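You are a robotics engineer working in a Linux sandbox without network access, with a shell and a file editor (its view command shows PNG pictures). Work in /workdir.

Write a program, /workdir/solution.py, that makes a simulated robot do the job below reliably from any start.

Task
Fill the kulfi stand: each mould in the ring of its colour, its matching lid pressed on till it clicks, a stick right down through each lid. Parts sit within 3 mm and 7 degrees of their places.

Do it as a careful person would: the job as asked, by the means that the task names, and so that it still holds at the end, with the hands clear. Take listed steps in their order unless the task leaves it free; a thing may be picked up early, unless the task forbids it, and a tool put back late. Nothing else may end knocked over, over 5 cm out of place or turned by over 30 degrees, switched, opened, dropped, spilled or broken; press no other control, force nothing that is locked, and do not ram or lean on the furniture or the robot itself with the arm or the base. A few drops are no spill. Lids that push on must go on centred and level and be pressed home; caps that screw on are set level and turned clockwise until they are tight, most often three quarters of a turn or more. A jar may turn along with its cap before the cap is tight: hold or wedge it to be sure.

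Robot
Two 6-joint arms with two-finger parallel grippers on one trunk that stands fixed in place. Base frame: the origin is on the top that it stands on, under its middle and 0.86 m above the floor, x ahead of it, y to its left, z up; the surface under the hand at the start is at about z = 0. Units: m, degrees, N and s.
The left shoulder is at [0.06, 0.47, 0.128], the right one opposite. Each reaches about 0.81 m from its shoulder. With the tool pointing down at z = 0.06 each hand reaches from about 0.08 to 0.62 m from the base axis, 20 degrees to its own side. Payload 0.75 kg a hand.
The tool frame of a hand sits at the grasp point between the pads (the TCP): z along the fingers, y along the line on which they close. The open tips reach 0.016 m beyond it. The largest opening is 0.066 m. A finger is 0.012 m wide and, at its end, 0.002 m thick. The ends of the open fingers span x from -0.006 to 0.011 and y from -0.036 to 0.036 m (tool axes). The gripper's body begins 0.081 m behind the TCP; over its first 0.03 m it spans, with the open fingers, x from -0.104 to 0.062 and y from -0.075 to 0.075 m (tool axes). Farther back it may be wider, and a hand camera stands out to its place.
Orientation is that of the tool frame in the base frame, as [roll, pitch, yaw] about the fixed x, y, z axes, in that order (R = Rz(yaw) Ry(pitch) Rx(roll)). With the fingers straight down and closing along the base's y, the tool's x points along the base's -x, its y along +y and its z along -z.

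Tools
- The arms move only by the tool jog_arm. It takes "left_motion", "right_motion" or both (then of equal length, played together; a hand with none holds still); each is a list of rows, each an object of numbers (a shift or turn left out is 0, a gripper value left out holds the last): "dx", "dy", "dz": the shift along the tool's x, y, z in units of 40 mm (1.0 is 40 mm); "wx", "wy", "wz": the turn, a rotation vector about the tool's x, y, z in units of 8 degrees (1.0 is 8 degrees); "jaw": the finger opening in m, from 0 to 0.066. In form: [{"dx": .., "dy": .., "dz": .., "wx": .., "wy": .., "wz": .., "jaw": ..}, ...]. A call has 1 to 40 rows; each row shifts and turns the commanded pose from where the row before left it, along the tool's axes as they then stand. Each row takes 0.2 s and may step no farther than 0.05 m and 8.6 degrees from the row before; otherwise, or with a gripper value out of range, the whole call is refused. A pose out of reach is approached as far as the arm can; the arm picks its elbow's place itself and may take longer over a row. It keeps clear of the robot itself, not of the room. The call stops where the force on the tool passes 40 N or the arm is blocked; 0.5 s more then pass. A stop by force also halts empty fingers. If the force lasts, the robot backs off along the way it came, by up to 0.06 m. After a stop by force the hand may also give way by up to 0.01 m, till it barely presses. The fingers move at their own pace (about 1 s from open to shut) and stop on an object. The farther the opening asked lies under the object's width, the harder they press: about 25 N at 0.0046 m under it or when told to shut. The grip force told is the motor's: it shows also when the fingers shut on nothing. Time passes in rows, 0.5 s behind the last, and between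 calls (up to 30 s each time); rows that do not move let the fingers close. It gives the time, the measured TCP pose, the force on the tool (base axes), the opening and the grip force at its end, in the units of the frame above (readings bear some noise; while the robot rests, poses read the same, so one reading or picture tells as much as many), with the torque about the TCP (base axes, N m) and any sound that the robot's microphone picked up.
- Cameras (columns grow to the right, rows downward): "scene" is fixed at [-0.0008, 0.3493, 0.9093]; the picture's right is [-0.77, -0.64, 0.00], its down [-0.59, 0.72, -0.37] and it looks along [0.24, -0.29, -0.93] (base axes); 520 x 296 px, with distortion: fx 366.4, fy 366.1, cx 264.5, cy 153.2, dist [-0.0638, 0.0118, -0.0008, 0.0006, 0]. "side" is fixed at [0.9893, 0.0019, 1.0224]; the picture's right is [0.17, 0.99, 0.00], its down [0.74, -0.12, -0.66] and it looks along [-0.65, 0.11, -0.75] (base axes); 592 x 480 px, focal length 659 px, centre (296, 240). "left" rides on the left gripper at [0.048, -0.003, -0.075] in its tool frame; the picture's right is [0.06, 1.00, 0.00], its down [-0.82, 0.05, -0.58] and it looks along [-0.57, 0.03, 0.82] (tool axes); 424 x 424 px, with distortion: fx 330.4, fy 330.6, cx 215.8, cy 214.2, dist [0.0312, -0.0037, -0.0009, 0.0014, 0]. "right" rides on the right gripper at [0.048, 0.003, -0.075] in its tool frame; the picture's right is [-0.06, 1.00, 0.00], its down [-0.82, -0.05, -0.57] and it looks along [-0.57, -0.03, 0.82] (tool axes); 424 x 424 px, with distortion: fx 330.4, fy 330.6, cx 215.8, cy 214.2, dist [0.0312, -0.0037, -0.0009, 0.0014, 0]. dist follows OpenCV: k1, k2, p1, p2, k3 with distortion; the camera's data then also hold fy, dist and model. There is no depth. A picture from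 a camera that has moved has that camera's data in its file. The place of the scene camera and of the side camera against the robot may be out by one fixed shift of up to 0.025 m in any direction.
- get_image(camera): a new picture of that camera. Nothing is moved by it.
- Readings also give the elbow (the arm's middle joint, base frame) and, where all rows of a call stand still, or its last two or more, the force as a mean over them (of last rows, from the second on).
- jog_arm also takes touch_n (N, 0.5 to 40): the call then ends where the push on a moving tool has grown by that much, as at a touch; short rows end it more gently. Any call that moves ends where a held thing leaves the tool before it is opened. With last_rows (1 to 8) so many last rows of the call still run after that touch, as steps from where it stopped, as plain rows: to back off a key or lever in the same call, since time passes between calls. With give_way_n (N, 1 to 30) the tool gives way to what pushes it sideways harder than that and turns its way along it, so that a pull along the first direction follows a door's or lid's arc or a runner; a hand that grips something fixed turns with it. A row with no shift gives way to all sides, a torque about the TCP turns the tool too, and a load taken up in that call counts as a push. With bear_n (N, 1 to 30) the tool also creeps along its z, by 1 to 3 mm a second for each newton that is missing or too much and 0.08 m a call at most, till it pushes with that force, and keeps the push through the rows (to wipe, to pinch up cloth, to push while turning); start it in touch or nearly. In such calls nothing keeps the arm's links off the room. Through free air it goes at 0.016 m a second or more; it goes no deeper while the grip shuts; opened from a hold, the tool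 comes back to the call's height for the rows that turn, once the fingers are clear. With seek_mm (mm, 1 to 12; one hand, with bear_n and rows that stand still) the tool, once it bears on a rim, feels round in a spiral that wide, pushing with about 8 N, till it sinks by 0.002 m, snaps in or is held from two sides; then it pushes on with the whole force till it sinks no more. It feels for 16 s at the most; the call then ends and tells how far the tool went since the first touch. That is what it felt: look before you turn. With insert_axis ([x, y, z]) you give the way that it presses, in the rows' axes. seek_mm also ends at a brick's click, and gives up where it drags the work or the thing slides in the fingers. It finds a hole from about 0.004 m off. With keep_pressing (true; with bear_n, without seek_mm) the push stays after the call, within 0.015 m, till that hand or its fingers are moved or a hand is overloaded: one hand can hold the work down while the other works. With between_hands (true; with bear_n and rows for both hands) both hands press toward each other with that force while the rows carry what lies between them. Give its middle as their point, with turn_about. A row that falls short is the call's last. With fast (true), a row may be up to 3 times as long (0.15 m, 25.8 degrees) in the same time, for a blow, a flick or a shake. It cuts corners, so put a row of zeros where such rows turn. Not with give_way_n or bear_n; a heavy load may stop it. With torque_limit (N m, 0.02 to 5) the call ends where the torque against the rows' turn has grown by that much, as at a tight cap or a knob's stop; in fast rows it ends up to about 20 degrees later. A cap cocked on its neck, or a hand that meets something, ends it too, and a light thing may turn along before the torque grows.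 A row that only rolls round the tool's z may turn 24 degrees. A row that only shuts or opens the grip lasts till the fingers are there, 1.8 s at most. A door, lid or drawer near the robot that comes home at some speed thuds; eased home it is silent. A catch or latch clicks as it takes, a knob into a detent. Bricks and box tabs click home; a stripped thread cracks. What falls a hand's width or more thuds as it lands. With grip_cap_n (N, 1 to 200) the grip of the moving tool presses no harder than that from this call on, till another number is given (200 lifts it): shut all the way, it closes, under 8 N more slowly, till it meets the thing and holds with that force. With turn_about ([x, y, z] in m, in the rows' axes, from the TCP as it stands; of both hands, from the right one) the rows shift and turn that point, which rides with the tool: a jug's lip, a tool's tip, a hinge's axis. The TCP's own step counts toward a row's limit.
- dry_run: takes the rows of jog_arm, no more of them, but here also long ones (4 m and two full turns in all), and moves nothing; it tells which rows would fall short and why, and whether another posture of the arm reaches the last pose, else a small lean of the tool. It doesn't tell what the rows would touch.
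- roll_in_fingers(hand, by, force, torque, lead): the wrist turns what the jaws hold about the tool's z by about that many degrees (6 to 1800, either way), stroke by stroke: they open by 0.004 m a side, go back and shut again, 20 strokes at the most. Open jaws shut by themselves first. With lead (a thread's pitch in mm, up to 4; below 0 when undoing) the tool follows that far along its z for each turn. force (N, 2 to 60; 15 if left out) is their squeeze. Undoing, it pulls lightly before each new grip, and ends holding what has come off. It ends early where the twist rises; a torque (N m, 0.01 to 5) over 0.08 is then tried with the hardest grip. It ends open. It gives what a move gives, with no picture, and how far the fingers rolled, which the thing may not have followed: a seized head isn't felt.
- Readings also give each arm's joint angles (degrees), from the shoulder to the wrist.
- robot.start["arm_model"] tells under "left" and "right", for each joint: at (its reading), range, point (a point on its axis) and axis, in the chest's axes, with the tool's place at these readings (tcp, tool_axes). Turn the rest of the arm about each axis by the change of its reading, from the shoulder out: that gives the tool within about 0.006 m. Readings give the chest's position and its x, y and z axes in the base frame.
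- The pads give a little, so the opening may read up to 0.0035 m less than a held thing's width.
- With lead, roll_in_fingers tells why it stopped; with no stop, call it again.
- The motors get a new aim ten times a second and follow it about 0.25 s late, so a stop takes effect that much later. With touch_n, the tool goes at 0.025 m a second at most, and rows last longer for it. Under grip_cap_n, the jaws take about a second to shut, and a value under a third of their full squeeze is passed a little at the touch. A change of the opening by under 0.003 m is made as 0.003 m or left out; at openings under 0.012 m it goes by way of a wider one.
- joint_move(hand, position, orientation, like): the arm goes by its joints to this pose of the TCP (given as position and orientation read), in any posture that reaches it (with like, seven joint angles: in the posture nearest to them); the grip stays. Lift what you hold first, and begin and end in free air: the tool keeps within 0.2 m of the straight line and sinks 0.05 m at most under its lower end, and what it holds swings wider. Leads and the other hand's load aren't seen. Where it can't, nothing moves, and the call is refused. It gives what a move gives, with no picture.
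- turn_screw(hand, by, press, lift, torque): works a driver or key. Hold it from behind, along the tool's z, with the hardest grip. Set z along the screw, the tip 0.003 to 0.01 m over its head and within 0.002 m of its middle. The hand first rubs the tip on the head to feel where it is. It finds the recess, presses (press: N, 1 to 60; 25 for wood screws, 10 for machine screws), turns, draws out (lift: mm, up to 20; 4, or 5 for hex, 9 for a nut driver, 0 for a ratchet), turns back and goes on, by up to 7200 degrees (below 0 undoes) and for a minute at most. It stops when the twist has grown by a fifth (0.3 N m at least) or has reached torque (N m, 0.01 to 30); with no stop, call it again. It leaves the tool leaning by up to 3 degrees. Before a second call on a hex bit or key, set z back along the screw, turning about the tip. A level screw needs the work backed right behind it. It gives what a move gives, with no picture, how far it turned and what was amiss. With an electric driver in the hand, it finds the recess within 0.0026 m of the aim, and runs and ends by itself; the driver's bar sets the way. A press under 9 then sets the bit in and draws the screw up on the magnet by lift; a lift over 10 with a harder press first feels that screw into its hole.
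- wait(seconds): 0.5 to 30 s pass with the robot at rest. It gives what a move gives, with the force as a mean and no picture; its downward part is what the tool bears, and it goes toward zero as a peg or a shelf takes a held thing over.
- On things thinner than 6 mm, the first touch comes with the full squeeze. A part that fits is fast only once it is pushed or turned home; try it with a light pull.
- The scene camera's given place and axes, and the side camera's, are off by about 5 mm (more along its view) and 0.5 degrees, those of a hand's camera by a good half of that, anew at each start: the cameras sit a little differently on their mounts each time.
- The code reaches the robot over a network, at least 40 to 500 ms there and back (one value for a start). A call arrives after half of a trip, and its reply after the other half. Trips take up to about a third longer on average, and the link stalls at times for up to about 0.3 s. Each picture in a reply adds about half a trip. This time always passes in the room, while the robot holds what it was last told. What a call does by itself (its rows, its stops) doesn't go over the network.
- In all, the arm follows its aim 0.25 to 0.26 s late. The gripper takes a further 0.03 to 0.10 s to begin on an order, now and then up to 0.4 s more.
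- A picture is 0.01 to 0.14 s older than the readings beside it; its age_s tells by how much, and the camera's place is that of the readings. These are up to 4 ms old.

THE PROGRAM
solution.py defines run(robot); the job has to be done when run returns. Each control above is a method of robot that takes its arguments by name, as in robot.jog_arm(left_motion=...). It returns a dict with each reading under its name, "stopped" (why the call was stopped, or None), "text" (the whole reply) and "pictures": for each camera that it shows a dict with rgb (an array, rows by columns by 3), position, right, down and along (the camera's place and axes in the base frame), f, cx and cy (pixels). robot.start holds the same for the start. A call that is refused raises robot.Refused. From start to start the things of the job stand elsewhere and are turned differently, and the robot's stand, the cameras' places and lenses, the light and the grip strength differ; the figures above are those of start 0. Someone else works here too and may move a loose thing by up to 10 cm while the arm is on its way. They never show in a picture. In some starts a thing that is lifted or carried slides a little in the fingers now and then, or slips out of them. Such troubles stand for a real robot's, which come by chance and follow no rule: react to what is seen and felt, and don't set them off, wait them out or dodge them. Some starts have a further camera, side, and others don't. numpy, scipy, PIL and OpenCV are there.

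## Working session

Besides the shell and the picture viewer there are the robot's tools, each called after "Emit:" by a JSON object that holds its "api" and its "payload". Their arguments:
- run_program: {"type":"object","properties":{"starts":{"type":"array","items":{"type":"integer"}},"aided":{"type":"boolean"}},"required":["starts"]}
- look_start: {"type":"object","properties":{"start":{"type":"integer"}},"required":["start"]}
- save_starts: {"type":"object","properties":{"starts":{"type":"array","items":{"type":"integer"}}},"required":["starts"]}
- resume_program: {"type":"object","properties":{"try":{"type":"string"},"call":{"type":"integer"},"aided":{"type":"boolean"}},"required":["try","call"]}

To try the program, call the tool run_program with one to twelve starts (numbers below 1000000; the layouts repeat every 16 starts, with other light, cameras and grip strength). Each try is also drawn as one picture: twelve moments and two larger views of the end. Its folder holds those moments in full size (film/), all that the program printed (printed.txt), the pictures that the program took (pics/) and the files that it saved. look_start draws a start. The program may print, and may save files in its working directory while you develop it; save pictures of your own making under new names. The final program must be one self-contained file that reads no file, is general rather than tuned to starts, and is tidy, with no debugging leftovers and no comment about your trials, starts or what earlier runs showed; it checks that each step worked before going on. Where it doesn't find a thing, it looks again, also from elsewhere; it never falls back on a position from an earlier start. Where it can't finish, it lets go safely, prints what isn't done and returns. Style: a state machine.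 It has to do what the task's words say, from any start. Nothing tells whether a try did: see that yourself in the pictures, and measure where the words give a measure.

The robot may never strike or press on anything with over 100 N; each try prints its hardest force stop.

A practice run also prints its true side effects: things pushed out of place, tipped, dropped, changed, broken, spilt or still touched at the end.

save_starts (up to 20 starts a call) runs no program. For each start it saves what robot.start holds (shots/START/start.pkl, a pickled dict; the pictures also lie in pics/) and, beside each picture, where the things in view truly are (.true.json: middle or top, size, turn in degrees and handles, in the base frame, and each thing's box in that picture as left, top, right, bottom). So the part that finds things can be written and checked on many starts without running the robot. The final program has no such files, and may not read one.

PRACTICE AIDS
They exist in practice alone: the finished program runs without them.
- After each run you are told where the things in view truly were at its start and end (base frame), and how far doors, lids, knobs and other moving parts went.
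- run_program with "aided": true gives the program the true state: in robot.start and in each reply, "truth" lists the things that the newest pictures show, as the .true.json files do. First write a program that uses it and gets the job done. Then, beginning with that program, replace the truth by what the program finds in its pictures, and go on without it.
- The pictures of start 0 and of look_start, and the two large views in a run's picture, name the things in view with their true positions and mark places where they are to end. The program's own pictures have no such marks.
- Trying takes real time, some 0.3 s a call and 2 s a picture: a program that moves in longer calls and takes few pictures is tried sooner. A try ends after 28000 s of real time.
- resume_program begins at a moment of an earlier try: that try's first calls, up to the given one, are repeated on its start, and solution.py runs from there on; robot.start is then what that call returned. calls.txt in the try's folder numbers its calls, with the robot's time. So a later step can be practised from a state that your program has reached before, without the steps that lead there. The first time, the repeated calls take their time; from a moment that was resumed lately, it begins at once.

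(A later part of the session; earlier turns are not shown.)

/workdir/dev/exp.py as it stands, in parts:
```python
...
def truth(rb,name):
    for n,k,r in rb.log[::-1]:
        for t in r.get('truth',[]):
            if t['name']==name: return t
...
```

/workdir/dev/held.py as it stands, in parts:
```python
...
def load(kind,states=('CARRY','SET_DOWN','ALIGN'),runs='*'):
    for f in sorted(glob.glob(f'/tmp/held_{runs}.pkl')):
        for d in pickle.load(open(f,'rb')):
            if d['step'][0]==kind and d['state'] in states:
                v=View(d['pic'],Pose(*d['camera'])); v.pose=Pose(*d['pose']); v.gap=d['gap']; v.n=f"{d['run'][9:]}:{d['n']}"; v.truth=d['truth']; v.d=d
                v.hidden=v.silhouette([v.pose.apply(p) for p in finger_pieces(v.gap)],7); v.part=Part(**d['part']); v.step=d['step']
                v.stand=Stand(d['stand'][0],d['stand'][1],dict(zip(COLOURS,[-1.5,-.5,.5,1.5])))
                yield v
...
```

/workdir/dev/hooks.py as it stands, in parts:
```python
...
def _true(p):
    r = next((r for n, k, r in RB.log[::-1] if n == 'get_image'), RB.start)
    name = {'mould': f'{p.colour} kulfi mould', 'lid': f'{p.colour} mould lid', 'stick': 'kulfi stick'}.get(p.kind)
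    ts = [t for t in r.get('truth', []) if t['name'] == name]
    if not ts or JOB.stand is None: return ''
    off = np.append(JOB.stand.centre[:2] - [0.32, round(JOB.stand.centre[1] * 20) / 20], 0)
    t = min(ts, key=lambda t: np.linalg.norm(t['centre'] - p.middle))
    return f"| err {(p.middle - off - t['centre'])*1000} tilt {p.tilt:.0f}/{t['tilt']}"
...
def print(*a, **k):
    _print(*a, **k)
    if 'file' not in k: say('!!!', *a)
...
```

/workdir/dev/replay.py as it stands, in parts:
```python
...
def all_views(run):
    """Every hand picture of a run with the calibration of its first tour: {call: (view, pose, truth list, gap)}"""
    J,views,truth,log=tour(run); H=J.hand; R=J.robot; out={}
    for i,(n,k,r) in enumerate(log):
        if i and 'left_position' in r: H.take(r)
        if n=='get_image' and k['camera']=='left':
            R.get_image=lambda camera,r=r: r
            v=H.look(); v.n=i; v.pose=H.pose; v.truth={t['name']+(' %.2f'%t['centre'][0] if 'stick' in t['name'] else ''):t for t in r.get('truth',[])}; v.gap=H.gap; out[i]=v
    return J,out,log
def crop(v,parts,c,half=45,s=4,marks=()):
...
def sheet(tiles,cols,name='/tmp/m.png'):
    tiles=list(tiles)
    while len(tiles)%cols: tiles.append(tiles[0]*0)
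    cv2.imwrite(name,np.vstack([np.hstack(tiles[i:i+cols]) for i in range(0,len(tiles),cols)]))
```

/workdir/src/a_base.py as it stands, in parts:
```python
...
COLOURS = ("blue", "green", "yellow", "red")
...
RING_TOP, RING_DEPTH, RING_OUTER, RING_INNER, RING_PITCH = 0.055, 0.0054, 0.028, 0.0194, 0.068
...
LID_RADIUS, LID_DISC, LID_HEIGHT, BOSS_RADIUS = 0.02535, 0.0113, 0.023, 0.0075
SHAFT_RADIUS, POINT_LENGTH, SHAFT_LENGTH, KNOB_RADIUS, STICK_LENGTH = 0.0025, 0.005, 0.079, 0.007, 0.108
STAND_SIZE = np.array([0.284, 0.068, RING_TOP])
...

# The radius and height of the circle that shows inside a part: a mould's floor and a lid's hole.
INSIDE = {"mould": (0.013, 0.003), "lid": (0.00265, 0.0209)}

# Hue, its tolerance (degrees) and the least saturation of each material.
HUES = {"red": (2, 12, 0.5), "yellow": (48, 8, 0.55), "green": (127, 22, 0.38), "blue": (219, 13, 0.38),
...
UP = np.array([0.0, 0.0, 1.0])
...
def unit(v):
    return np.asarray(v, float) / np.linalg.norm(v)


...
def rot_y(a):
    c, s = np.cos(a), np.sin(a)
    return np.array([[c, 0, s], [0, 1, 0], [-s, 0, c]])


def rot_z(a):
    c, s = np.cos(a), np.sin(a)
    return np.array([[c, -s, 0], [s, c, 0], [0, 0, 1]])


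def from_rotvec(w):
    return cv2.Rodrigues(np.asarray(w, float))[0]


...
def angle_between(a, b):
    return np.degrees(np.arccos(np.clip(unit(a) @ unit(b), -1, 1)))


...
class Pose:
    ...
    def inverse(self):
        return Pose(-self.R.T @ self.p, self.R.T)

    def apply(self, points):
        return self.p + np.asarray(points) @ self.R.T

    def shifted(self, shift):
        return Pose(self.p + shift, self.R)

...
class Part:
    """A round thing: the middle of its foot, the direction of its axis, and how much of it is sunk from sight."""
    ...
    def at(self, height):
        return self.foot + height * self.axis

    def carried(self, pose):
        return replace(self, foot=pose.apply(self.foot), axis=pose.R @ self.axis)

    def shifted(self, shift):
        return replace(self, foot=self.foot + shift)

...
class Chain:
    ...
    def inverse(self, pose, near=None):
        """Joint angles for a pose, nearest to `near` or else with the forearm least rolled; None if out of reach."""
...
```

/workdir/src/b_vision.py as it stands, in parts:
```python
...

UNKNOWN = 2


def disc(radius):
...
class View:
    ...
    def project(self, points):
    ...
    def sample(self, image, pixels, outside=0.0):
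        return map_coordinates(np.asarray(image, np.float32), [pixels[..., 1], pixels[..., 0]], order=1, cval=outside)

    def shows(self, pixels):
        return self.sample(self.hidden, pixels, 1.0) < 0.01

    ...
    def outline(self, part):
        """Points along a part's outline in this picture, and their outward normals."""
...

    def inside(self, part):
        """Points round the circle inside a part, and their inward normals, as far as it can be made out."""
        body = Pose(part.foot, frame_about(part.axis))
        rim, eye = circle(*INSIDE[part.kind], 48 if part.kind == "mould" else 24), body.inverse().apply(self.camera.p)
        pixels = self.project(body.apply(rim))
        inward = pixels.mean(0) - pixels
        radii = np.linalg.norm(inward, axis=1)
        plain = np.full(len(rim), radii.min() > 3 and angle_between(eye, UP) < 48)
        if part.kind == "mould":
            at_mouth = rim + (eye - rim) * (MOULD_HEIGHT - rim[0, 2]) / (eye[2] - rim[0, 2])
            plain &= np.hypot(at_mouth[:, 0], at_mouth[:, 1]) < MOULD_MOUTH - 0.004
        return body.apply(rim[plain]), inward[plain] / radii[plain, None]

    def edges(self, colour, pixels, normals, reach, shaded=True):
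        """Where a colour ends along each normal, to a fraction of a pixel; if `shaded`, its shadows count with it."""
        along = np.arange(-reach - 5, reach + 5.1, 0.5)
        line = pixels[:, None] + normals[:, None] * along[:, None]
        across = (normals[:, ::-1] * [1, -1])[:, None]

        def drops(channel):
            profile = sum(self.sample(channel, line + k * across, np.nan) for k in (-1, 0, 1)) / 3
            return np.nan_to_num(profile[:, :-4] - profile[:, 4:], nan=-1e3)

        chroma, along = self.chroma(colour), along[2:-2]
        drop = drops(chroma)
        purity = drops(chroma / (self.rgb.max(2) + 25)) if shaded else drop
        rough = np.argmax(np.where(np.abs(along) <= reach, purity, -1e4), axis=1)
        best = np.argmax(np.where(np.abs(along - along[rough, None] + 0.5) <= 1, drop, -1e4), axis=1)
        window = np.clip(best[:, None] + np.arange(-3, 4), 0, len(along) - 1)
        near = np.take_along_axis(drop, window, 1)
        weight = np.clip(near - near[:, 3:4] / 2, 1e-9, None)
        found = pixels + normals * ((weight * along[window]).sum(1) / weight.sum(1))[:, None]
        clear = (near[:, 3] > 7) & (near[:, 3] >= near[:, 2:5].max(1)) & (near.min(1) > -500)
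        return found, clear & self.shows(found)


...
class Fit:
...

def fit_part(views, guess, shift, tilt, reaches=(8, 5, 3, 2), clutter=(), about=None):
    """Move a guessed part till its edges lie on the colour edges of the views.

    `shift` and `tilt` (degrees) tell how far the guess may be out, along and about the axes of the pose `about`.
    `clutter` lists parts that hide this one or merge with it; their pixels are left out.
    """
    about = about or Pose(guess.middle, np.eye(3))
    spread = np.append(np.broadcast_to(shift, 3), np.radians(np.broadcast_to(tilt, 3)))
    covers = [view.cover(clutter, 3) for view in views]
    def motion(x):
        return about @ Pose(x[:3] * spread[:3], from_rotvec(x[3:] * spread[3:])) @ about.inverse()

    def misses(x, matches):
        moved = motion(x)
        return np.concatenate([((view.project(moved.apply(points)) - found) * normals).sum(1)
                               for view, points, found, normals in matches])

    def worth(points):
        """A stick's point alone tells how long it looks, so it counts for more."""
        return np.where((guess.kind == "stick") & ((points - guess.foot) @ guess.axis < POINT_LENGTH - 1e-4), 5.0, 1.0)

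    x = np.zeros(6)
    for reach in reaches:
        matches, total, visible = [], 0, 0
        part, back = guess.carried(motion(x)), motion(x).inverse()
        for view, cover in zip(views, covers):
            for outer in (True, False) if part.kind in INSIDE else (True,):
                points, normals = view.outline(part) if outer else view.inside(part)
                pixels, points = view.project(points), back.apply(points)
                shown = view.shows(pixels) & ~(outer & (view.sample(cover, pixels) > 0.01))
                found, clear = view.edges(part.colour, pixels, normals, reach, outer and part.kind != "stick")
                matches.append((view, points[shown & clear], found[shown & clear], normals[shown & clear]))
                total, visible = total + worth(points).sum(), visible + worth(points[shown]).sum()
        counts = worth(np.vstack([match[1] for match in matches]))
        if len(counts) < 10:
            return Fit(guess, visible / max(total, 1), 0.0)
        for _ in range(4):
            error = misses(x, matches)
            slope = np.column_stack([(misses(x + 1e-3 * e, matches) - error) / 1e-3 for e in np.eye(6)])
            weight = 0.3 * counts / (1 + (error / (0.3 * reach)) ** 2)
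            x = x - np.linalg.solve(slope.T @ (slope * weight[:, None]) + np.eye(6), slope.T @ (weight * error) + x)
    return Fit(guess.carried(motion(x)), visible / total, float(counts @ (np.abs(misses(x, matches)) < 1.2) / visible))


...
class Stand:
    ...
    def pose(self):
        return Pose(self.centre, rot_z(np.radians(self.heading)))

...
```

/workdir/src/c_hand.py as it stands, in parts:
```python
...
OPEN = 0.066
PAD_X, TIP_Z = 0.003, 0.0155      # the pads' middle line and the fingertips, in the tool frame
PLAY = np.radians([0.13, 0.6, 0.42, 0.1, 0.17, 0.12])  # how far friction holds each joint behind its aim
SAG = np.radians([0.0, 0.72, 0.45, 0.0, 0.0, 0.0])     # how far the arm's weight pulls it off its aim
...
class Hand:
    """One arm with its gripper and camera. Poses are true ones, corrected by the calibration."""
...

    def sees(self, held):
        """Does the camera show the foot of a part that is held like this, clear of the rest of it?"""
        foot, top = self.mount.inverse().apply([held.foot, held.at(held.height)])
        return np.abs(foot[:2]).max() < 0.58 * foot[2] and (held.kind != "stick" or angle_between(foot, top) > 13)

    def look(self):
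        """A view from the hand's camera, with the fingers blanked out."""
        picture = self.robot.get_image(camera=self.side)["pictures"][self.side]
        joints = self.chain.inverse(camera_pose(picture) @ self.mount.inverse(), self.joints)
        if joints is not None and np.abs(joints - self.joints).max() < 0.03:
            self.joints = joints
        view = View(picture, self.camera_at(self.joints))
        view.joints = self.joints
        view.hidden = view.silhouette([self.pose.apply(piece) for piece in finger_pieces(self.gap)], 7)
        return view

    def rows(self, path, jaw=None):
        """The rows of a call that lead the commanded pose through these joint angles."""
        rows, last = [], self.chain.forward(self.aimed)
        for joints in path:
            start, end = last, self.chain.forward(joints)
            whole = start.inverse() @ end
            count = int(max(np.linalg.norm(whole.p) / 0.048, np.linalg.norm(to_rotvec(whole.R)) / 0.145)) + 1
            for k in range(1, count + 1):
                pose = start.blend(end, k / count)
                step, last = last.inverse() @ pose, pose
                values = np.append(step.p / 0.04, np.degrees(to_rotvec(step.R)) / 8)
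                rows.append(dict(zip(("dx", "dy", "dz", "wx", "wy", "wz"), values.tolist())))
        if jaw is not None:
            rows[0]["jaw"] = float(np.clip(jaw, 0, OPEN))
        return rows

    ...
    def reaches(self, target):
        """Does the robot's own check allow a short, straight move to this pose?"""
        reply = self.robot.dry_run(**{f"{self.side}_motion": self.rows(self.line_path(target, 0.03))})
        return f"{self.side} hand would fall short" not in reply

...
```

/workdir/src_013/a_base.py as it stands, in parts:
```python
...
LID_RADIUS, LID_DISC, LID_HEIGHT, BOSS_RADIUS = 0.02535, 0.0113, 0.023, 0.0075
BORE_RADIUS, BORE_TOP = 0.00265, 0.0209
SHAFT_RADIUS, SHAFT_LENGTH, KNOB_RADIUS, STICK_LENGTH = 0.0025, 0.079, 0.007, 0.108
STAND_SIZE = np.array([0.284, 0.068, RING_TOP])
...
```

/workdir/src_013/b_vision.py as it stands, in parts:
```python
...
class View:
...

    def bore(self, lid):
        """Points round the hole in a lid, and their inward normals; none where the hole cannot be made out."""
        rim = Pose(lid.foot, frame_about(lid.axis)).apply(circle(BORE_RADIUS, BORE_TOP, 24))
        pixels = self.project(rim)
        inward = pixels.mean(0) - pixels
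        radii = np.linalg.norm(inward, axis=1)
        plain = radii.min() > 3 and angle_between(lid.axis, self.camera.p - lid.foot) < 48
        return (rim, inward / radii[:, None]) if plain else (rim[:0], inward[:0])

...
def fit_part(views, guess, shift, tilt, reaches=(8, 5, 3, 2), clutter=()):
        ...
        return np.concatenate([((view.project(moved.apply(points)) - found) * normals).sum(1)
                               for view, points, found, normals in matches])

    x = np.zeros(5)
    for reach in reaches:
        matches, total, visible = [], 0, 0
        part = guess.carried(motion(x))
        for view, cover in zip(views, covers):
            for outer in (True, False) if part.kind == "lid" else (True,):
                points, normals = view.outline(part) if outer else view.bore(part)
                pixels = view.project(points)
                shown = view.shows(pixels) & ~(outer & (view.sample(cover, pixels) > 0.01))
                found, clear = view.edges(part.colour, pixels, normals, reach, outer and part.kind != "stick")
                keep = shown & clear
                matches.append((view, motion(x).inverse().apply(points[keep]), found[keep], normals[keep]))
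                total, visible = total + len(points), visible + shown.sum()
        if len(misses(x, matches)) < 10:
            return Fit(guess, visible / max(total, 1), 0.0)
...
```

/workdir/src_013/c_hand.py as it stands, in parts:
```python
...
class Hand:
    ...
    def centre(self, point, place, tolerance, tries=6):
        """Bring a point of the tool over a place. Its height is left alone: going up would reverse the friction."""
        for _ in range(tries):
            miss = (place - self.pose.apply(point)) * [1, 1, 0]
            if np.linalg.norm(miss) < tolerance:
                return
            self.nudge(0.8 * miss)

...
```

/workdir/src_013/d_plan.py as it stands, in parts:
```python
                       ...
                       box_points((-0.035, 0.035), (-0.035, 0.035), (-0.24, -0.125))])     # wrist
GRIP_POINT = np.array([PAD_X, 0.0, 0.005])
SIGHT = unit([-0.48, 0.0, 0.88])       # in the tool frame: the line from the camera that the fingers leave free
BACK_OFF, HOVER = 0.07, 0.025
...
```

View /tmp/m.png

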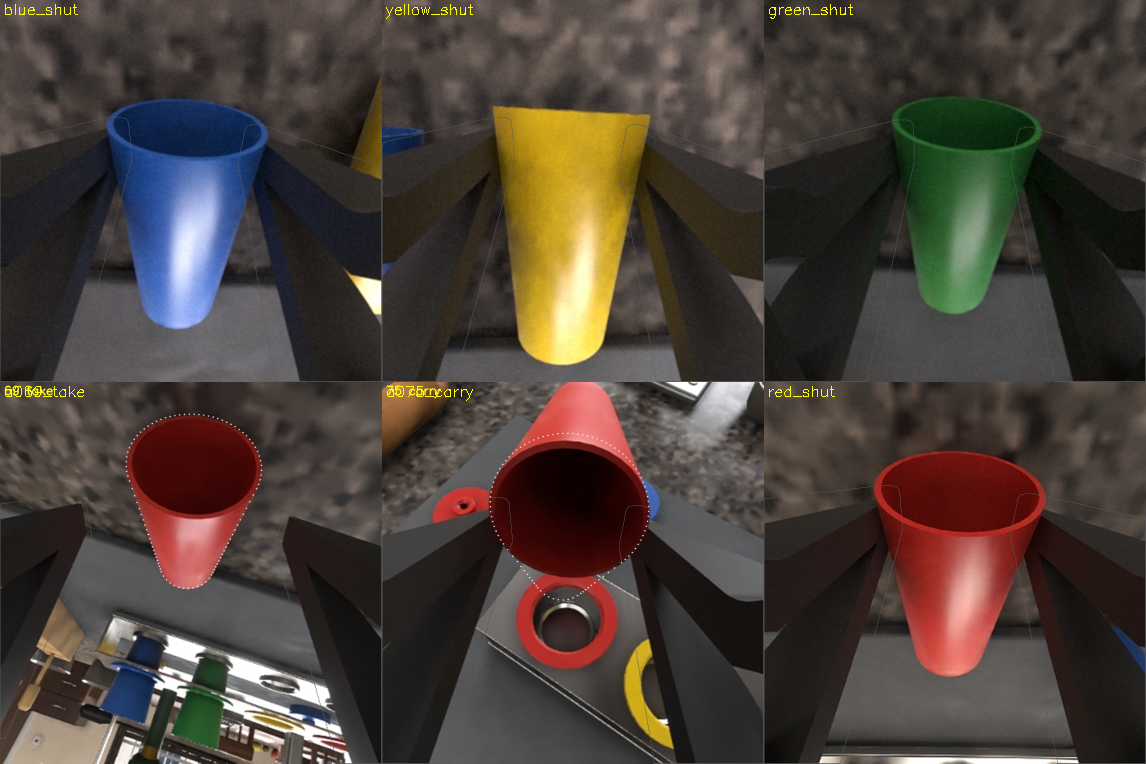

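```bash
cd /workdir
python3 - <<'P'
s=open('src/a_base.py').read()
s=s.replace('''
# The radius and height of the circle that shows inside a part: a mould's floor and a lid's hole.
INSIDE = {"mould": (0.013, 0.003), "lid": (0.00265, 0.0209)}
''','')
s=s.replace('''SHAFT_RADIUS, POINT_LENGTH,''','''BORE_RADIUS, BORE_TOP = 0.00265, 0.0209
SHAFT_RADIUS, POINT_LENGTH,''')
open('src/a_base.py','w').write(s)
s=open('src/b_vision.py').read(); old=open('src_013/b_vision.py').read()
a=s.index('    def inside('); b=s.index('    def edges(')
s=s[:a]+old[old.index('    def bore('):old.index('    def edges(')]+s[b:]
s=s.replace('if part.kind in INSIDE else','if part.kind == "lid" else').replace('view.inside(part)','view.bore(part)')
open('src/b_vision.py','w').write(s)
s=open('src/c_hand.py').read()
s=s.replace('''PAD_X, TIP_Z = 0.003, 0.0155      # the pads' middle line and the fingertips, in the tool frame
''','''GRIP_POINT, TIP_Z = np.array([0.003, 0.0, 0.005]), 0.0155      # the pads' middle and the fingertips, in the tool frame
''')
a=s.index('    def sees('); b=s.index('    def look(')
s=s[:a]+'''    def sees(self, held):
        """Does the camera show the foot of a part that is held like this, clear of the rest of it?"""
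        foot, top = self.mount.inverse().apply([held.foot, held.at(held.height)])
        apart = angle_between(foot, top) > {"mould": 13, "lid": 0, "stick": 13}[held.kind]
        return apart and np.abs(foot[:2]).max() < 0.58 * foot[2]

'''+s[b:]
a=s.index('    def rows(')
s=s[:a]+'''    def fit_held(self, view, held, clutter):
        """Find how a part lies in the fingers now. It may have slid, and it may have swung about the pads."""
        pads, best, best_merit = self.pose @ Pose(GRIP_POINT, np.eye(3)), None, 0.6
        for swings in ((0, -4, 4), (-8, 8, -13, 13, -19, 19), (*range(26, 95, 8), *range(-26, -95, -8))):
            for swing in swings:
                guess = held.shifted(-GRIP_POINT).carried(pads @ Pose(np.zeros(3), rot_y(np.radians(swing))))
                fit = fit_part([view], guess, (0.002, 0.0008, 0.003), (1.5, 3, 1.5), (16, 10, 6, 3, 2), clutter, pads)
                merit = fit.quality * min(fit.seen / 0.3, 1) - 0.001 * abs(swing)
                if merit > best_merit:
                    best, best_merit = fit.part.carried(self.pose.inverse()), merit
            if best_merit > 0.92:
                break
        return best

'''+s[a:]
open('src/c_hand.py','w').write(s)
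s=open('src/d_plan.py').read()
s=s.replace('GRIP_POINT = np.array([PAD_X, 0.0, 0.005])\n','')
open('src/d_plan.py','w').write(s)
P
cd dev && cat > t_held.py <<'P'
from held import *
import builtins
kind=sys.argv[1]; runs=sys.argv[2] if len(sys.argv)>2 else '*'
class H:
    fit_held=Hand.fit_held
_fp=fit_part; FITS=[]
def fit_part(*a,**k):
    f=_fp(*a,**k); FITS.append(f); return f
Hand.fit_held.__globals__['fit_part']=fit_part
prev={}; tiles=[]; E=[]
for v in load(kind,runs=runs):
    h=H(); h.pose=v.pose; key=(v.d['run'],v.d['take'])
    y0=round(v.stand.centre[1]*20)/20; G=Pose(v.stand.centre*[1,1,0],rot_z(np.radians((v.stand.heading+45)%90-45)))@Pose(np.array([-0.32,-y0,0]),np.eye(3))
    ts=[t for n,t in v.truth.items() if (n.startswith('kulfi stick') if kind=='stick' else n=={'mould':f'{v.step[1]} kulfi mould','lid':f'{v.step[1]} mould lid'}[kind])]
    if not ts: continue
    t=min(ts,key=lambda t:np.linalg.norm(t['centre']-v.part.middle))
    if key not in prev:   # nominal grip: the part upright under the pads
        ax=v.pose.R.T@UP; ax=unit(ax*[1,0,1])
        if v.part.tilt>45: ax=unit(v.pose.R.T@v.part.axis*[1,0,1])
        prev[key]=replace(v.part,axis=ax,foot=GRIP_POINT-ax*{'stick':0.096,'mould':0.063,'lid':0.022}[kind]) if v.part.tilt<45 else v.part.carried(v.pose.inverse())
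    holders=[Part('holder','wood',G.apply([x,y0-.224,.008]),UP) for x in(.236,.296,.356,.416)]
    sticks=[Part('stick','wood',G.apply(np.array(u['centre'])-.054*UP),UP) for n,u in v.truth.items() if n.startswith('kulfi stick') and u is not t]
    rings=[Part('ring',v.step[1],G.apply([.32,y0+.068*(COLOURS.index(v.step[1])-1.5),RING_TOP]),UP)]
    if kind=='lid': rings.append(Part('mould',v.step[1],rings[0].foot-.0375*UP,UP,.0375))
    FITS.clear(); t0=time.time(); held=h.fit_held(v,prev[key],holders+sticks if kind=='stick' else rings)
    if held is None: print(v.n,'NONE',max(f.quality for f in FITS),t['tilt']); tiles.append(crop(v,[],v.part.middle,106,1)); continue
    p=held.carried(v.pose); f=min(FITS,key=lambda f:np.linalg.norm(f.part.foot-p.foot)); err=(p.middle-G.apply(t['centre']))*1000; E.append(err)
    sw=np.degrees(np.arctan2(held.axis[0],-held.axis[2]))
    if len(sys.argv)>3 or np.linalg.norm(err)>2 or abs(p.tilt-t['tilt'])>2.5 or f.quality<0.85:
        print(v.n,v.d['state'][:3],v.step[1][:3],'err',err.round(1),'tilt %.1f/%d lean %.0f seen %.2f q %.2f n%d %.1fs'%(p.tilt,t['tilt'],sw,f.seen,f.quality,len(FITS),time.time()-t0)); tiles.append(crop(v,[(p,(255,255,255))],p.middle,106,1))
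    prev[key]=held
print(len(E),'mean',np.mean(E,0),'sd',np.std(E,0))
if tiles: sheet(tiles[:24],6)
P
python3 t_held.py stick
```

```text
0:377 SET red err [-0.2  0.7  1.9] tilt 1.3/1 lean -17 seen 0.59 q 1.00 n3 0.2s
0:386 CAR red err [0.4 0.4 2. ] tilt 1.5/2 lean -17 seen 0.59 q 1.00 n3 0.2s
0:388 SET red err [-0.1  1.1  2.8] tilt 1.4/2 lean -17 seen 0.59 q 1.00 n3 0.1s
0:412 CAR gre err [   1.7 -134.3  105.9] tilt 1.0/0 lean -10 seen 0.54 q 1.00 n3 0.2s
0:414 SET gre err [   1.  -136.6   87.1] tilt 0.8/0 lean -10 seen 0.54 q 1.00 n3 0.1s
0:426 CAR gre err [   3.6 -135.4  103.4] tilt 1.9/0 lean -10 seen 0.53 q 1.00 n3 0.1s
0:428 SET gre err [   0.5 -136.5   82.8] tilt 1.7/0 lean -10 seen 0.51 q 1.00 n3 0.1s
0:442 CAR gre err [   0.1 -135.9  103.2] tilt 1.6/0 lean -10 seen 0.53 q 1.00 n3 0.1s
0:444 SET gre err [   2.2 -135.2   87.5] tilt 1.0/0 lean -10 seen 0.53 q 1.00 n3 0.1s
0:452 CAR gre err [   0.8 -135.9  102. ] tilt 1.5/0 lean -10 seen 0.53 q 1.00 n3 0.1s
0:454 SET gre err [   0.8 -135.7   86.2] tilt 1.2/0 lean -10 seen 0.53 q 1.00 n3 0.1s
0:462 CAR gre err [   0.4 -136.   103.4] tilt 1.9/0 lean -11 seen 0.53 q 1.00 n3 0.1s
0:464 SET gre err [   1.3 -135.    85.7] tilt 1.5/0 lean -11 seen 0.54 q 1.00 n3 0.1s
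0:501 CAR blu err [ 82.8 122.6 117.2] tilt 2.1/1 lean -2 seen 0.40 q 0.78 n27 1.1s
0:503 SET blu err [ 83.5 121.7 100.9] tilt 3.7/1 lean 0 seen 0.40 q 0.86 n27 1.1s
0:506 CAR blu err [ 83.7 121.3 114.8] tilt 1.0/1 lean -2 seen 0.41 q 0.93 n3 0.1s
0:509 CAR blu err [ 86.9 123.5 117.2] tilt 2.1/1 lean -1 seen 0.40 q 0.90 n27 1.1s
0:512 CAR blu err [ 83.7 122.5 116.8] tilt 0.5/1 lean -2 seen 0.41 q 0.93 n3 0.2s
0:515 CAR blu err [ 85.7 122.8 117.1] tilt 2.0/1 lean -1 seen 0.40 q 0.93 n3 0.1s
0:517 SET blu err [ 80.7 126.7  95.5] tilt 1.9/1 lean -5 seen 0.44 q 0.96 n9 0.4s
1:398 SET red err [0.6 0.2 2.5] tilt 0.5/0 lean 49 seen 0.41 q 1.00 n3 0.1s
1:424 CAR yel err [ -2.1 -66.3 108. ] tilt 0.2/0 lean -9 seen 0.55 q 1.00 n3 0.1s
1:426 SET yel err [ -1.4 -67.   87.8] tilt 1.1/0 lean -9 seen 0.55 q 1.00 n3 0.1s
1:455 CAR gre err [  -2.2 -136.   101.8] tilt 0.4/0 lean -4 seen 0.43 q 0.99 n3 0.1s
1:457 SET gre err [  -5.1 -137.9   85.8] tilt 0.7/0 lean -4 seen 0.43 q 1.00 n3 0.1s
1:466 CAR gre err [  -4.6 -137.5  103.9] tilt 2.3/0 lean -4 seen 0.49 q 1.00 n3 0.1s
1:468 SET gre err [  -3.4 -137.1   84.6] tilt 1.3/0 lean -4 seen 0.52 q 1.00 n3 0.1s
1:478 CAR gre err [  -2.2 -135.5  104.1] tilt 1.4/0 lean -4 seen 0.48 q 1.00 n3 0.1s
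1:480 SET gre err [  -1.2 -135.9   85.9] tilt 0.8/0 lean -4 seen 0.48 q 1.00 n3 0.1s
1:490 CAR gre err [  -3.  -136.3  104. ] tilt 1.5/0 lean -5 seen 0.46 q 1.00 n3 0.1s
1:492 SET gre err [  -3.2 -135.8   84.8] tilt 1.3/0 lean -5 seen 0.46 q 1.00 n3 0.1s
1:500 CAR gre err [  -3.3 -136.5  104.1] tilt 1.0/0 lean -5 seen 0.45 q 1.00 n3 0.1s
1:502 SET gre err [  -1.8 -137.    88. ] tilt 0.8/0 lean -5 seen 0.46 q 1.00 n3 0.1s
11:304 SET yel err [-0.7  1.7  1.8] tilt 1.0/1 lean -16 seen 0.59 q 0.98 n3 0.2s
11:312 CAR yel err [-0.2  1.2  1.6] tilt 1.2/2 lean -15 seen 0.59 q 1.00 n3 0.2s
11:314 SET yel err [0.1 1.9 2. ] tilt 1.8/2 lean -15 seen 0.59 q 0.99 n3 0.2s
11:322 CAR yel err [0.5 1.6 1.7] tilt 2.4/3 lean -16 seen 0.59 q 1.00 n3 0.2s
11:324 SET yel err [-0.7  2.2  2.4] tilt 2.3/3 lean -16 seen 0.59 q 0.97 n3 0.2s
11:338 CAR yel err [-0.4  1.9  2.2] tilt 2.3/3 lean -17 seen 0.60 q 1.00 n3 0.1s
11:340 SET yel err [-0.8  1.8  2.9] tilt 1.8/3 lean -17 seen 0.60 q 1.00 n3 0.2s
11:347 CAR yel err [-0.5  2.1  2.7] tilt 1.6/3 lean -17 seen 0.60 q 1.00 n3 0.1s
11:349 SET yel err [-0.5  1.9  2.7] tilt 2.1/3 lean -17 seen 0.60 q 1.00 n3 0.1s
11:387 CAR gre err [  1.2 -67.4 107. ] tilt 1.3/0 lean -11 seen 0.56 q 1.00 n3 0.1s
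11:389 SET gre err [  0.4 -68.4  87.3] tilt 1.0/0 lean -11 seen 0.56 q 1.00 n3 0.1s
11:398 CAR gre err [  2.5 -68.2 106.8] tilt 3.1/0 lean -12 seen 0.54 q 1.00 n3 0.1s
11:400 SET gre err [  1.5 -69.2  84.8] tilt 1.9/0 lean -12 seen 0.53 q 1.00 n3 0.1s
11:407 CAR gre err [  1.4 -70.3 104.4] tilt 1.4/0 lean -12 seen 0.57 q 1.00 n3 0.1s
11:409 SET gre err [ -0.2 -67.5  85.1] tilt 1.5/0 lean -12 seen 0.56 q 1.00 n3 0.1s
11:416 CAR gre err [ -0.2 -69.3 104.7] tilt 1.6/0 lean -12 seen 0.57 q 1.00 n3 0.1s
11:418 SET gre err [  0.3 -67.8  86.7] tilt 1.4/0 lean -12 seen 0.56 q 1.00 n3 0.1s
11:437 CAR blu err [   1.7 -135.   102.4] tilt 0.5/0 lean -3 seen 0.42 q 0.78 n27 0.9s
11:439 SET blu err [   0.6 -137.2   82.7] tilt 2.9/0 lean -1 seen 0.43 q 0.93 n3 0.1s
11:448 CAR blu err [  -1.6 -134.1  102.2] tilt 3.0/0 lean -3 seen 0.42 q 1.00 n3 0.1s
11:450 SET blu err [   0.3 -137.6   87.4] tilt 3.9/0 lean -1 seen 0.42 q 0.94 n3 0.1s
11:453 CAR blu err [  -0.2 -135.9  102.5] tilt 0.7/0 lean -3 seen 0.43 q 0.99 n3 0.1s
11:455 SET blu err [   0.6 -136.3   79.4] tilt 0.8/0 lean -4 seen 0.43 q 1.00 n3 0.1s
11:458 CAR blu err [  -0.4 -137.3   99.8] tilt 2.1/0 lean -2 seen 0.43 q 0.96 n3 0.1s
11:461 CAR blu err [   0.8 -137.3  100.7] tilt 4.3/0 lean 0 seen 0.40 q 0.93 n3 0.1s
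3:273 CAR red err [0.4 0.6 2.2] tilt 0.8/1 lean -16 seen 0.59 q 0.99 n3 0.1s
3:275 SET red err [0.8 0.1 2.8] tilt 1.2/1 lean -15 seen 0.59 q 1.00 n3 0.1s
3:286 CAR red err [0.4 0.6 3. ] tilt 2.1/2 lean -16 seen 0.59 q 1.00 n3 0.1s
3:288 SET red err [0.6 1.  2.5] tilt 1.6/2 lean -16 seen 0.59 q 1.00 n3 0.1s
3:297 CAR red err [0.6 0.7 2.5] tilt 1.7/2 lean -16 seen 0.59 q 1.00 n3 0.1s
3:299 SET red err [0.  1.1 2.9] tilt 1.9/2 lean -16 seen 0.60 q 1.00 n3 0.1s
3:322 CAR gre err [  -1.3 -132.9  104.1] tilt 0.6/0 lean -10 seen 0.48 q 1.00 n3 0.1s
3:324 SET gre err [  -2.3 -138.6   85.6] tilt 1.0/0 lean -9 seen 0.48 q 1.00 n3 0.1s
4:390 CAR yel err [ -1.6 -65.9 104.7] tilt 1.2/0 lean -10 seen 0.55 q 0.96 n3 0.1s
4:392 SET yel err [ -1.1 -68.2  84.9] tilt 2.0/0 lean -10 seen 0.55 q 0.92 n27 1.0s
4:402 CAR yel err [ -1.2 -67.6 104.6] tilt 1.3/0 lean -9 seen 0.54 q 1.00 n3 0.1s
4:404 SET yel err [ -1.  -65.6  84.9] tilt 1.9/0 lean -9 seen 0.54 q 1.00 n3 0.1s
4:434 CAR gre err [   0.2 -135.1  103.4] tilt 1.9/0 lean -5 seen 0.52 q 0.96 n3 0.1s
4:436 SET gre err [  -0.2 -136.1   83.8] tilt 1.6/0 lean -4 seen 0.52 q 0.97 n3 0.1s
4:461 CAR blu err [   4.6 -205.8  101.1] tilt 5.0/0 lean 6 seen 0.36 q 0.90 n27 0.8s
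4:463 SET blu err [  -2.1 -202.8   86. ] tilt 3.2/0 lean 2 seen 0.39 q 0.93 n3 0.1s
5:365 CAR red err [0.4 1.3 2.1] tilt 1.1/1 lean 51 seen 0.43 q 1.00 n3 0.1s
5:367 SET red err [0.1 1.5 1.8] tilt 0.8/1 lean 51 seen 0.42 q 1.00 n3 0.1s
5:377 CAR red err [-0.2  1.2  2.2] tilt 0.5/1 lean 51 seen 0.43 q 1.00 n3 0.1s
5:379 SET red err [-0.2  0.9  2. ] tilt 0.5/1 lean 51 seen 0.43 q 1.00 n3 0.1s
5:400 CAR yel err [  1.5 -66.5 106.7] tilt 1.3/0 lean -10 seen 0.54 q 0.95 n3 0.1s
5:402 SET yel err [ -2.4 -67.1  85.6] tilt 1.0/0 lean -9 seen 0.53 q 0.95 n3 0.1s
5:410 CAR yel err [ -3.1 -65.  106.9] tilt 7.0/0 lean -14 seen 0.56 q 0.97 n3 0.1s
5:412 SET yel err [  0.6 -66.4  85.9] tilt 1.9/0 lean -14 seen 0.57 q 1.00 n3 0.1s
5:421 CAR yel err [ -0.  -68.3 107.3] tilt 1.4/0 lean -14 seen 0.57 q 1.00 n3 0.2s
5:423 SET yel err [ -0.3 -66.9  88. ] tilt 1.6/0 lean -15 seen 0.57 q 0.97 n3 0.1s
5:447 CAR gre err [   1.1 -136.5  104. ] tilt 1.5/0 lean -4 seen 0.51 q 1.00 n3 0.1s
5:449 SET gre err [  -0.9 -138.6   85.8] tilt 0.9/0 lean -4 seen 0.51 q 1.00 n3 0.1s
5:489 CAR gre err [   0.8 -134.2  105.5] tilt 1.1/0 lean -0 seen 0.46 q 0.87 n27 1.2s
5:491 SET gre err [  -2.3 -140.7   88.2] tilt 1.4/0 lean 2 seen 0.47 q 1.00 n3 0.1s
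5:529 CAR blu err [ 68.7  -9.  173.3] tilt 5.7/87 lean 11 seen 0.28 q 0.77 n27 0.9s
7:336 CAR gre err [  0.8 -70.2 106.4] tilt 2.4/0 lean 49 seen 0.39 q 1.00 n3 0.1s
7:338 SET gre err [  1.  -67.2  83.4] tilt 0.6/0 lean 49 seen 0.38 q 1.00 n3 0.1s
7:373 CAR blu err [   0.5 -136.6  102.4] tilt 3.1/0 lean -11 seen 0.37 q 0.95 n9 0.3s
7:375 SET blu err [   0.8 -135.5   88.7] tilt 1.1/0 lean -12 seen 0.45 q 0.95 n3 0.1s
7:385 CAR blu err [  -1.  -135.8   98.3] tilt 4.2/0 lean -13 seen 0.49 q 0.95 n3 0.1s
7:387 SET blu err [   0.  -136.5   83. ] tilt 0.9/0 lean -8 seen 0.42 q 0.93 n9 0.4s
7:393 CAR blu err [  -0.3 -136.   100.9] tilt 0.3/0 lean -9 seen 0.45 q 0.96 n3 0.1s
7:395 SET blu err [  -0.4 -135.6   83.9] tilt 1.8/0 lean -13 seen 0.47 q 0.95 n3 0.1s
7:404 CAR blu err [  -1.9 -133.2  103.7] tilt 5.4/0 lean -15 seen 0.46 q 0.96 n3 0.1s
7:406 SET blu err [  -0.1 -135.9   83.9] tilt 0.8/0 lean -15 seen 0.42 q 0.94 n3 0.1s
7:417 CAR blu err [  -1.5 -130.3  105. ] tilt 7.7/0 lean -26 seen 0.27 q 0.98 n27 0.7s
7:419 SET blu err [   0.2 -134.4   85.3] tilt 1.9/0 lean -26 seen 0.21 q 0.94 n27 0.8s
118 mean [  5.39 -61.59  64.89] sd [20.74 76.64 46.74]
```

```bash
cd /workdir/dev && sed -i "s/v.truth={t\['name'\]+(' %.2f'%t\['centre'\]\[0\] if 'stick' in t\['name'\] else ''):t/v.truth={t['name']+(' %.3f %.3f'%tuple(t['centre'][:2]) if 'stick' in t['name'] else ''):t/" replay.py && (python3 held.py 013_start{0,1,3,4} & python3 held.py 013_start{5,7,8,11}; wait) && python3 - <<'P'
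s=open('t_held.py').read()
s=s.replace("if len(sys.argv)>3 or np.linalg.norm(err)>2 or abs(p.tilt-t['tilt'])>2.5 or f.quality<0.85:","if len(sys.argv)>3 or np.linalg.norm(err[:2])>2.5 or abs(p.tilt-t['tilt'])>2.5 or f.quality<0.75:")
s=s.replace("print(len(E),'mean',np.mean(E,0),'sd',np.std(E,0))","print(len(E),'median',np.median(E,0),'mad',np.median(np.abs(E-np.median(E,0)),0)*1.5); T=np.array(T); print('tool frame: mid err',np.median(T,0),np.median(np.abs(T-np.median(T,0)),0)*1.5)")
s=s.replace("E.append(err)","E.append(err); hx=unit(v.pose.R[:,0]*[1,1,0]); T.append([err@hx,err@np.cross(UP,hx),err[2]])").replace("E=[]","E=[]; T=[]")
open('t_held.py','w').write(s)
P
python3 t_held.py stick
```

```text
0:501 CAR blu err [ 2.2 -3.2 -2.8] tilt 2.1/2 lean -2 seen 0.40 q 0.78 n27 0.9s
0:503 SET blu err [ 2.9 -4.2 -3.1] tilt 3.7/1 lean 0 seen 0.40 q 0.86 n27 1.0s
0:506 CAR blu err [ 3.  -2.6 -2.2] tilt 1.0/2 lean -2 seen 0.41 q 0.93 n3 0.1s
0:509 CAR blu err [ 3.3 -2.4 -1.8] tilt 2.1/2 lean -1 seen 0.40 q 0.90 n27 0.9s
0:512 CAR blu err [ 2.1 -2.4 -1.2] tilt 0.5/2 lean -2 seen 0.41 q 0.93 n3 0.1s
0:515 CAR blu err [ 3.  -2.1 -1.9] tilt 2.0/2 lean -1 seen 0.40 q 0.93 n3 0.1s
11:439 SET blu err [ 3.2 -2.2 -3.3] tilt 2.9/1 lean -1 seen 0.43 q 0.93 n3 0.2s
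11:448 CAR blu err [ 3.  -1.2 -2.8] tilt 3.0/3 lean -3 seen 0.42 q 1.00 n3 0.1s
11:450 SET blu err [ 2.9 -1.6 -2.6] tilt 3.9/1 lean -1 seen 0.42 q 0.94 n3 0.1s
11:453 CAR blu err [ 2.4 -0.9 -2.5] tilt 0.7/1 lean -3 seen 0.43 q 0.99 n3 0.1s
11:455 SET blu err [ 2.2 -1.3 -2.6] tilt 0.8/1 lean -4 seen 0.43 q 1.00 n3 0.1s
11:458 CAR blu err [ 3.2 -1.4 -2.2] tilt 2.1/1 lean -2 seen 0.43 q 0.96 n3 0.1s
11:461 CAR blu err [ 3.4 -2.3 -2.3] tilt 4.3/1 lean 0 seen 0.40 q 0.93 n3 0.1s
4:461 CAR blu err [ 1.1 -2.8 -3.9] tilt 5.0/2 lean 6 seen 0.36 q 0.90 n27 1.0s
5:491 SET gre err [-0.6 -1.7  2.2] tilt 4.7/2 lean 5 seen 0.25 q 1.00 n27 1.3s
7:373 CAR blu err [ 1.1 -2.6  1.4] tilt 3.1/1 lean -11 seen 0.37 q 0.95 n9 0.3s
7:385 CAR blu err [ 0.6 -1.9  1.3] tilt 4.2/8 lean -13 seen 0.49 q 0.95 n3 0.1s
7:387 SET blu err [ 1.6 -4.5  1. ] tilt 0.9/8 lean -8 seen 0.42 q 0.93 n9 0.3s
7:393 CAR blu err [ 1.2 -4.   3.9] tilt 0.3/10 lean -9 seen 0.45 q 0.96 n3 0.1s
7:395 SET blu err [ 0.2 -1.6  2.9] tilt 1.8/7 lean -13 seen 0.47 q 0.95 n3 0.1s
7:404 CAR blu err [ 1.6 -4.3  3.7] tilt 5.4/20 lean -15 seen 0.46 q 0.96 n3 0.1s
7:406 SET blu err [ 1.5 -3.9  4.9] tilt 0.8/14 lean -15 seen 0.42 q 0.94 n3 0.1s
7:417 CAR blu err [ 1.1 -3.3  3. ] tilt 7.7/28 lean -26 seen 0.27 q 0.98 n27 0.8s
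7:419 SET blu err [ 0.7 -1.4  4.3] tilt 1.9/22 lean -26 seen 0.21 q 0.94 n27 0.7s
118 median [0.25 0.12 1.79] mad [0.8  1.36 1.18]
tool frame: mid err [ 0.04 -0.44  1.79] [1.39 0.68 1.18]
```

```bash
cd /workdir/dev && cat > t_show.py <<'P'
from held import *
want=sys.argv[2:]; tiles=[]
for v in load(sys.argv[1]):
    if v.n in want:
        im=cv2.resize(v.rgb[:260,110:330,::-1].astype(np.uint8),None,fx=1.8,fy=1.8,interpolation=cv2.INTER_CUBIC); cv2.putText(im,v.n,(4,16),0,0.6,(0,255,255),1); tiles.append(im)
sheet(tiles,3)
P
python3 t_show.py stick 0:503 11:448 7:387 7:417 3:275 1:457
```

```text
(no output)
```

View /tmp/m.png

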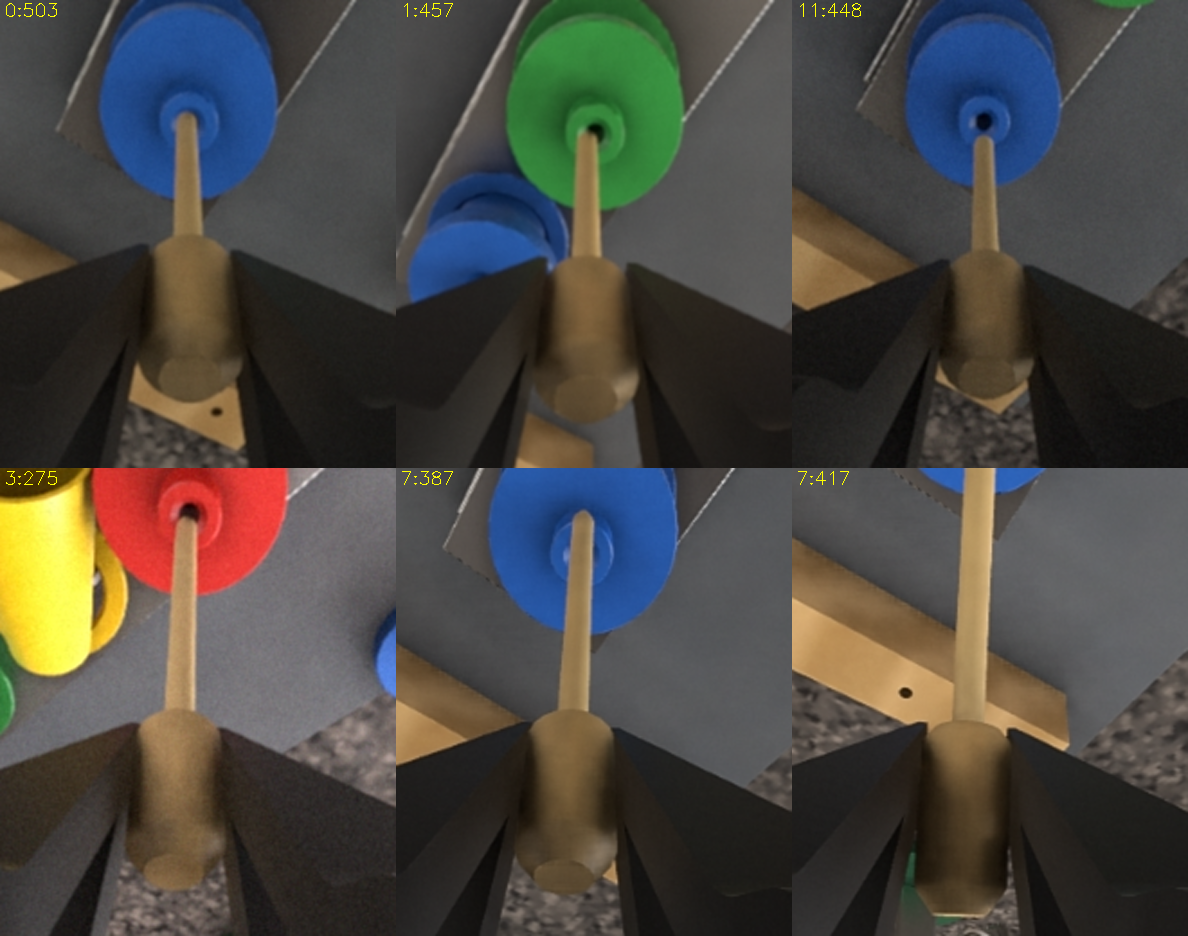

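```bash
cd /workdir && python3 - <<'P'
s=open('src/b_vision.py').read()
a=s.index('    def worth(points):'); b=s.index('        if len(counts) < 10:')
s=s[:a]+'''    x = np.zeros(6)
    for reach in reaches:
        matches, counts, total, visible = [], [], 0, 0
        part, back = guess.carried(motion(x)), motion(x).inverse()
        for view, cover in zip(views, covers):
            for outer in (True, False) if part.kind == "lid" else (True,):
                points, normals = view.outline(part) if outer else view.bore(part)
                pixels, worth = view.project(points), view.worth(part, points, normals)
                shown = view.shows(pixels) & ~(outer & (view.sample(cover, pixels) > 0.01))
                found, clear = view.edges(part.colour, pixels, normals, reach, outer and part.kind != "stick")
                keep = shown & clear
                matches.append((view, back.apply(points[keep]), found[keep], normals[keep]))
                counts, total, visible = np.append(counts, worth[keep]), total + worth.sum(), visible + worth[shown].sum()
'''+s[b:]
s=s.replace('''    def edges(self,''','''    def worth(self, part, points, normals):
        """How much each of a part's edge points counts. Only a stick's very end tells how far it reaches."""
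        onward = self.project(part.foot) - self.project(part.middle)
        end = ((points - part.foot) @ part.axis < POINT_LENGTH + 0.001) & (normals @ onward > 0.8 * np.linalg.norm(onward))
        return np.where(end & (part.kind == "stick"), 12.0, 1.0)

    def edges(self,''')
open('src/b_vision.py','w').write(s)
s=open('src/c_hand.py').read()
s=s.replace("(0.002, 0.0008, 0.003), (1.5, 3, 1.5)","(0.0015, 0.0008, 0.002), (1.5, 3, 1.5)")
open('src/c_hand.py','w').write(s)
s=open('dev/t_held.py').read()
s=s.replace("    prev[key]=held\n","    if not os.environ.get('FRESH'): prev[key]=held\n")
open('dev/t_held.py','w').write(s)
P
cd dev; python3 t_held.py stick | cut -c1-100
```

```text
0:503 SET blu err [ 1.6 -2.  -3.9] tilt 1.6/1 lean -5 seen 0.53 q 0.85 n27 1.1s
0:506 CAR blu err [ 2.1 -1.5 -3.5] tilt 2.6/2 lean -5 seen 0.53 q 0.93 n3 0.1s
0:509 CAR blu err [ 2.2 -1.2 -3.4] tilt 2.1/2 lean -5 seen 0.52 q 0.97 n3 0.1s
11:302 CAR yel err [ 2.6 -0.4 -1.2] tilt 3.2/2 lean -17 seen 0.65 q 0.98 n3 0.2s
11:437 CAR blu err [ 2.3 -1.2 -2.9] tilt 0.4/0 lean -3 seen 0.52 q 1.00 n3 0.1s
11:439 SET blu err [ 2.5 -1.1 -3.9] tilt 0.6/1 lean -4 seen 0.53 q 0.84 n27 1.2s
11:448 CAR blu err [ 3.3 -1.5 -4.1] tilt 2.4/3 lean -4 seen 0.53 q 1.00 n3 0.1s
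11:453 CAR blu err [ 2.9 -1.5 -4.7] tilt 1.0/1 lean -4 seen 0.53 q 1.00 n3 0.1s
11:455 SET blu err [ 2.6 -1.9 -4.4] tilt 0.6/1 lean -4 seen 0.53 q 1.00 n3 0.1s
11:458 CAR blu err [ 3.2 -1.2 -4.2] tilt 0.6/1 lean -4 seen 0.54 q 0.98 n3 0.2s
11:461 CAR blu err [ 2.7 -1.5 -4.7] tilt 0.7/1 lean -4 seen 0.54 q 0.98 n3 0.1s
5:489 NONE 1.0 2
5:491 NONE 0.9487179487179487 2
7:387 SET blu err [ 0.4 -2.6 -1.9] tilt 9.2/8 lean -18 seen 0.60 q 0.93 n3 0.1s
7:395 SET blu err [ 0.7 -2.6 -2. ] tilt 8.6/7 lean -20 seen 0.56 q 0.97 n3 0.1s
7:404 CAR blu err [ 1.8 -4.6 -1.9] tilt 15.5/20 lean -25 seen 0.51 q 0.97 n3 0.1s
7:406 SET blu err [ 2.5 -5.7 -1.7] tilt 10.1/14 lean -25 seen 0.45 q 0.97 n3 0.1s
7:417 CAR blu err [ 2.7 -6.3 -1.6] tilt 18.1/28 lean -36 seen 0.25 q 0.91 n27 0.8s
7:419 SET blu err [ 2.4 -4.6 -0.2] tilt 15.0/22 lean -39 seen 0.19 q 0.95 n27 0.9s
116 median [ 0.39 -0.07  0.58] mad [0.87 1.37 2.42]
tool frame: mid err [-0.21 -0.43  0.58] [1.42 0.67 2.42]
```

```bash
cd /workdir && python3 - <<'P'
s=open('src/b_vision.py').read()
s=s.replace("from_rotvec(x[3:] * spread[3:])) @ about.inverse()","from_rotvec(x[3:6] * spread[3:])) @ about.inverse()")
s=s.replace('''        return np.concatenate([((view.project(moved.apply(points)) - found) * normals).sum(1)
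                               for view, points, found, normals in matches])''','''        return BLUR * x[6] + np.concatenate([((view.project(moved.apply(points)) - found) * normals).sum(1)
                                             for view, points, found, normals in matches])''')
s=s.replace("    x = np.zeros(6)\n","    x = np.zeros(7)\n").replace("for e in np.eye(6)])\n            weight","for e in np.eye(7)])\n            weight").replace("+ np.eye(6), slope.T","+ np.eye(7), slope.T")
s=s.replace("UNKNOWN = 2\n","UNKNOWN = 2\nBLUR = 0.4      # by how many pixels blur and shading may shift all the edges of a part\n")
open('src/b_vision.py','w').write(s)
P
cd dev; python3 t_held.py stick | cut -c1-100; python3 t_show.py stick 5:489 5:491 11:439
```

```text
0:375 CAR red err [ 2.7 -1.3 -1.4] tilt 4.0/2 lean -19 seen 0.65 q 0.96 n3 0.2s
11:302 CAR yel err [ 2.7 -0.5 -1.4] tilt 3.2/2 lean -17 seen 0.66 q 0.97 n3 0.1s
11:448 CAR blu err [ 3.1 -1.3 -3.4] tilt 2.5/3 lean -4 seen 0.53 q 1.00 n3 0.1s
11:453 CAR blu err [ 2.6 -1.2 -3.8] tilt 0.9/1 lean -4 seen 0.54 q 1.00 n3 0.1s
11:455 SET blu err [ 2.3 -1.4 -3.5] tilt 0.6/1 lean -4 seen 0.53 q 1.00 n3 0.2s
11:458 CAR blu err [ 2.9 -1.  -3.4] tilt 0.5/1 lean -4 seen 0.54 q 1.00 n3 0.1s
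11:461 CAR blu err [ 2.4 -1.2 -3.9] tilt 0.6/1 lean -4 seen 0.54 q 1.00 n3 0.1s
5:489 NONE 1.0 2
5:491 NONE 0.9487179487179487 2
7:404 CAR blu err [ 1.3 -3.7 -0.6] tilt 14.6/20 lean -24 seen 0.49 q 0.97 n3 0.1s
7:406 SET blu err [ 1.6 -4.1 -0.3] tilt 10.0/14 lean -25 seen 0.44 q 0.98 n3 0.1s
7:417 CAR blu err [ 4.  -8.7 -1.8] tilt 10.7/28 lean -29 seen 0.30 q 0.98 n3 0.1s
7:419 SET blu err [ 3.4 -6.4 -0.3] tilt 8.5/22 lean -32 seen 0.22 q 0.99 n27 0.8s
116 median [ 0.48 -0.28 -0.29] mad [1.01 1.2  2.1 ]
tool frame: mid err [-0.76 -0.44 -0.29] [1.4  0.68 2.1 ]
```

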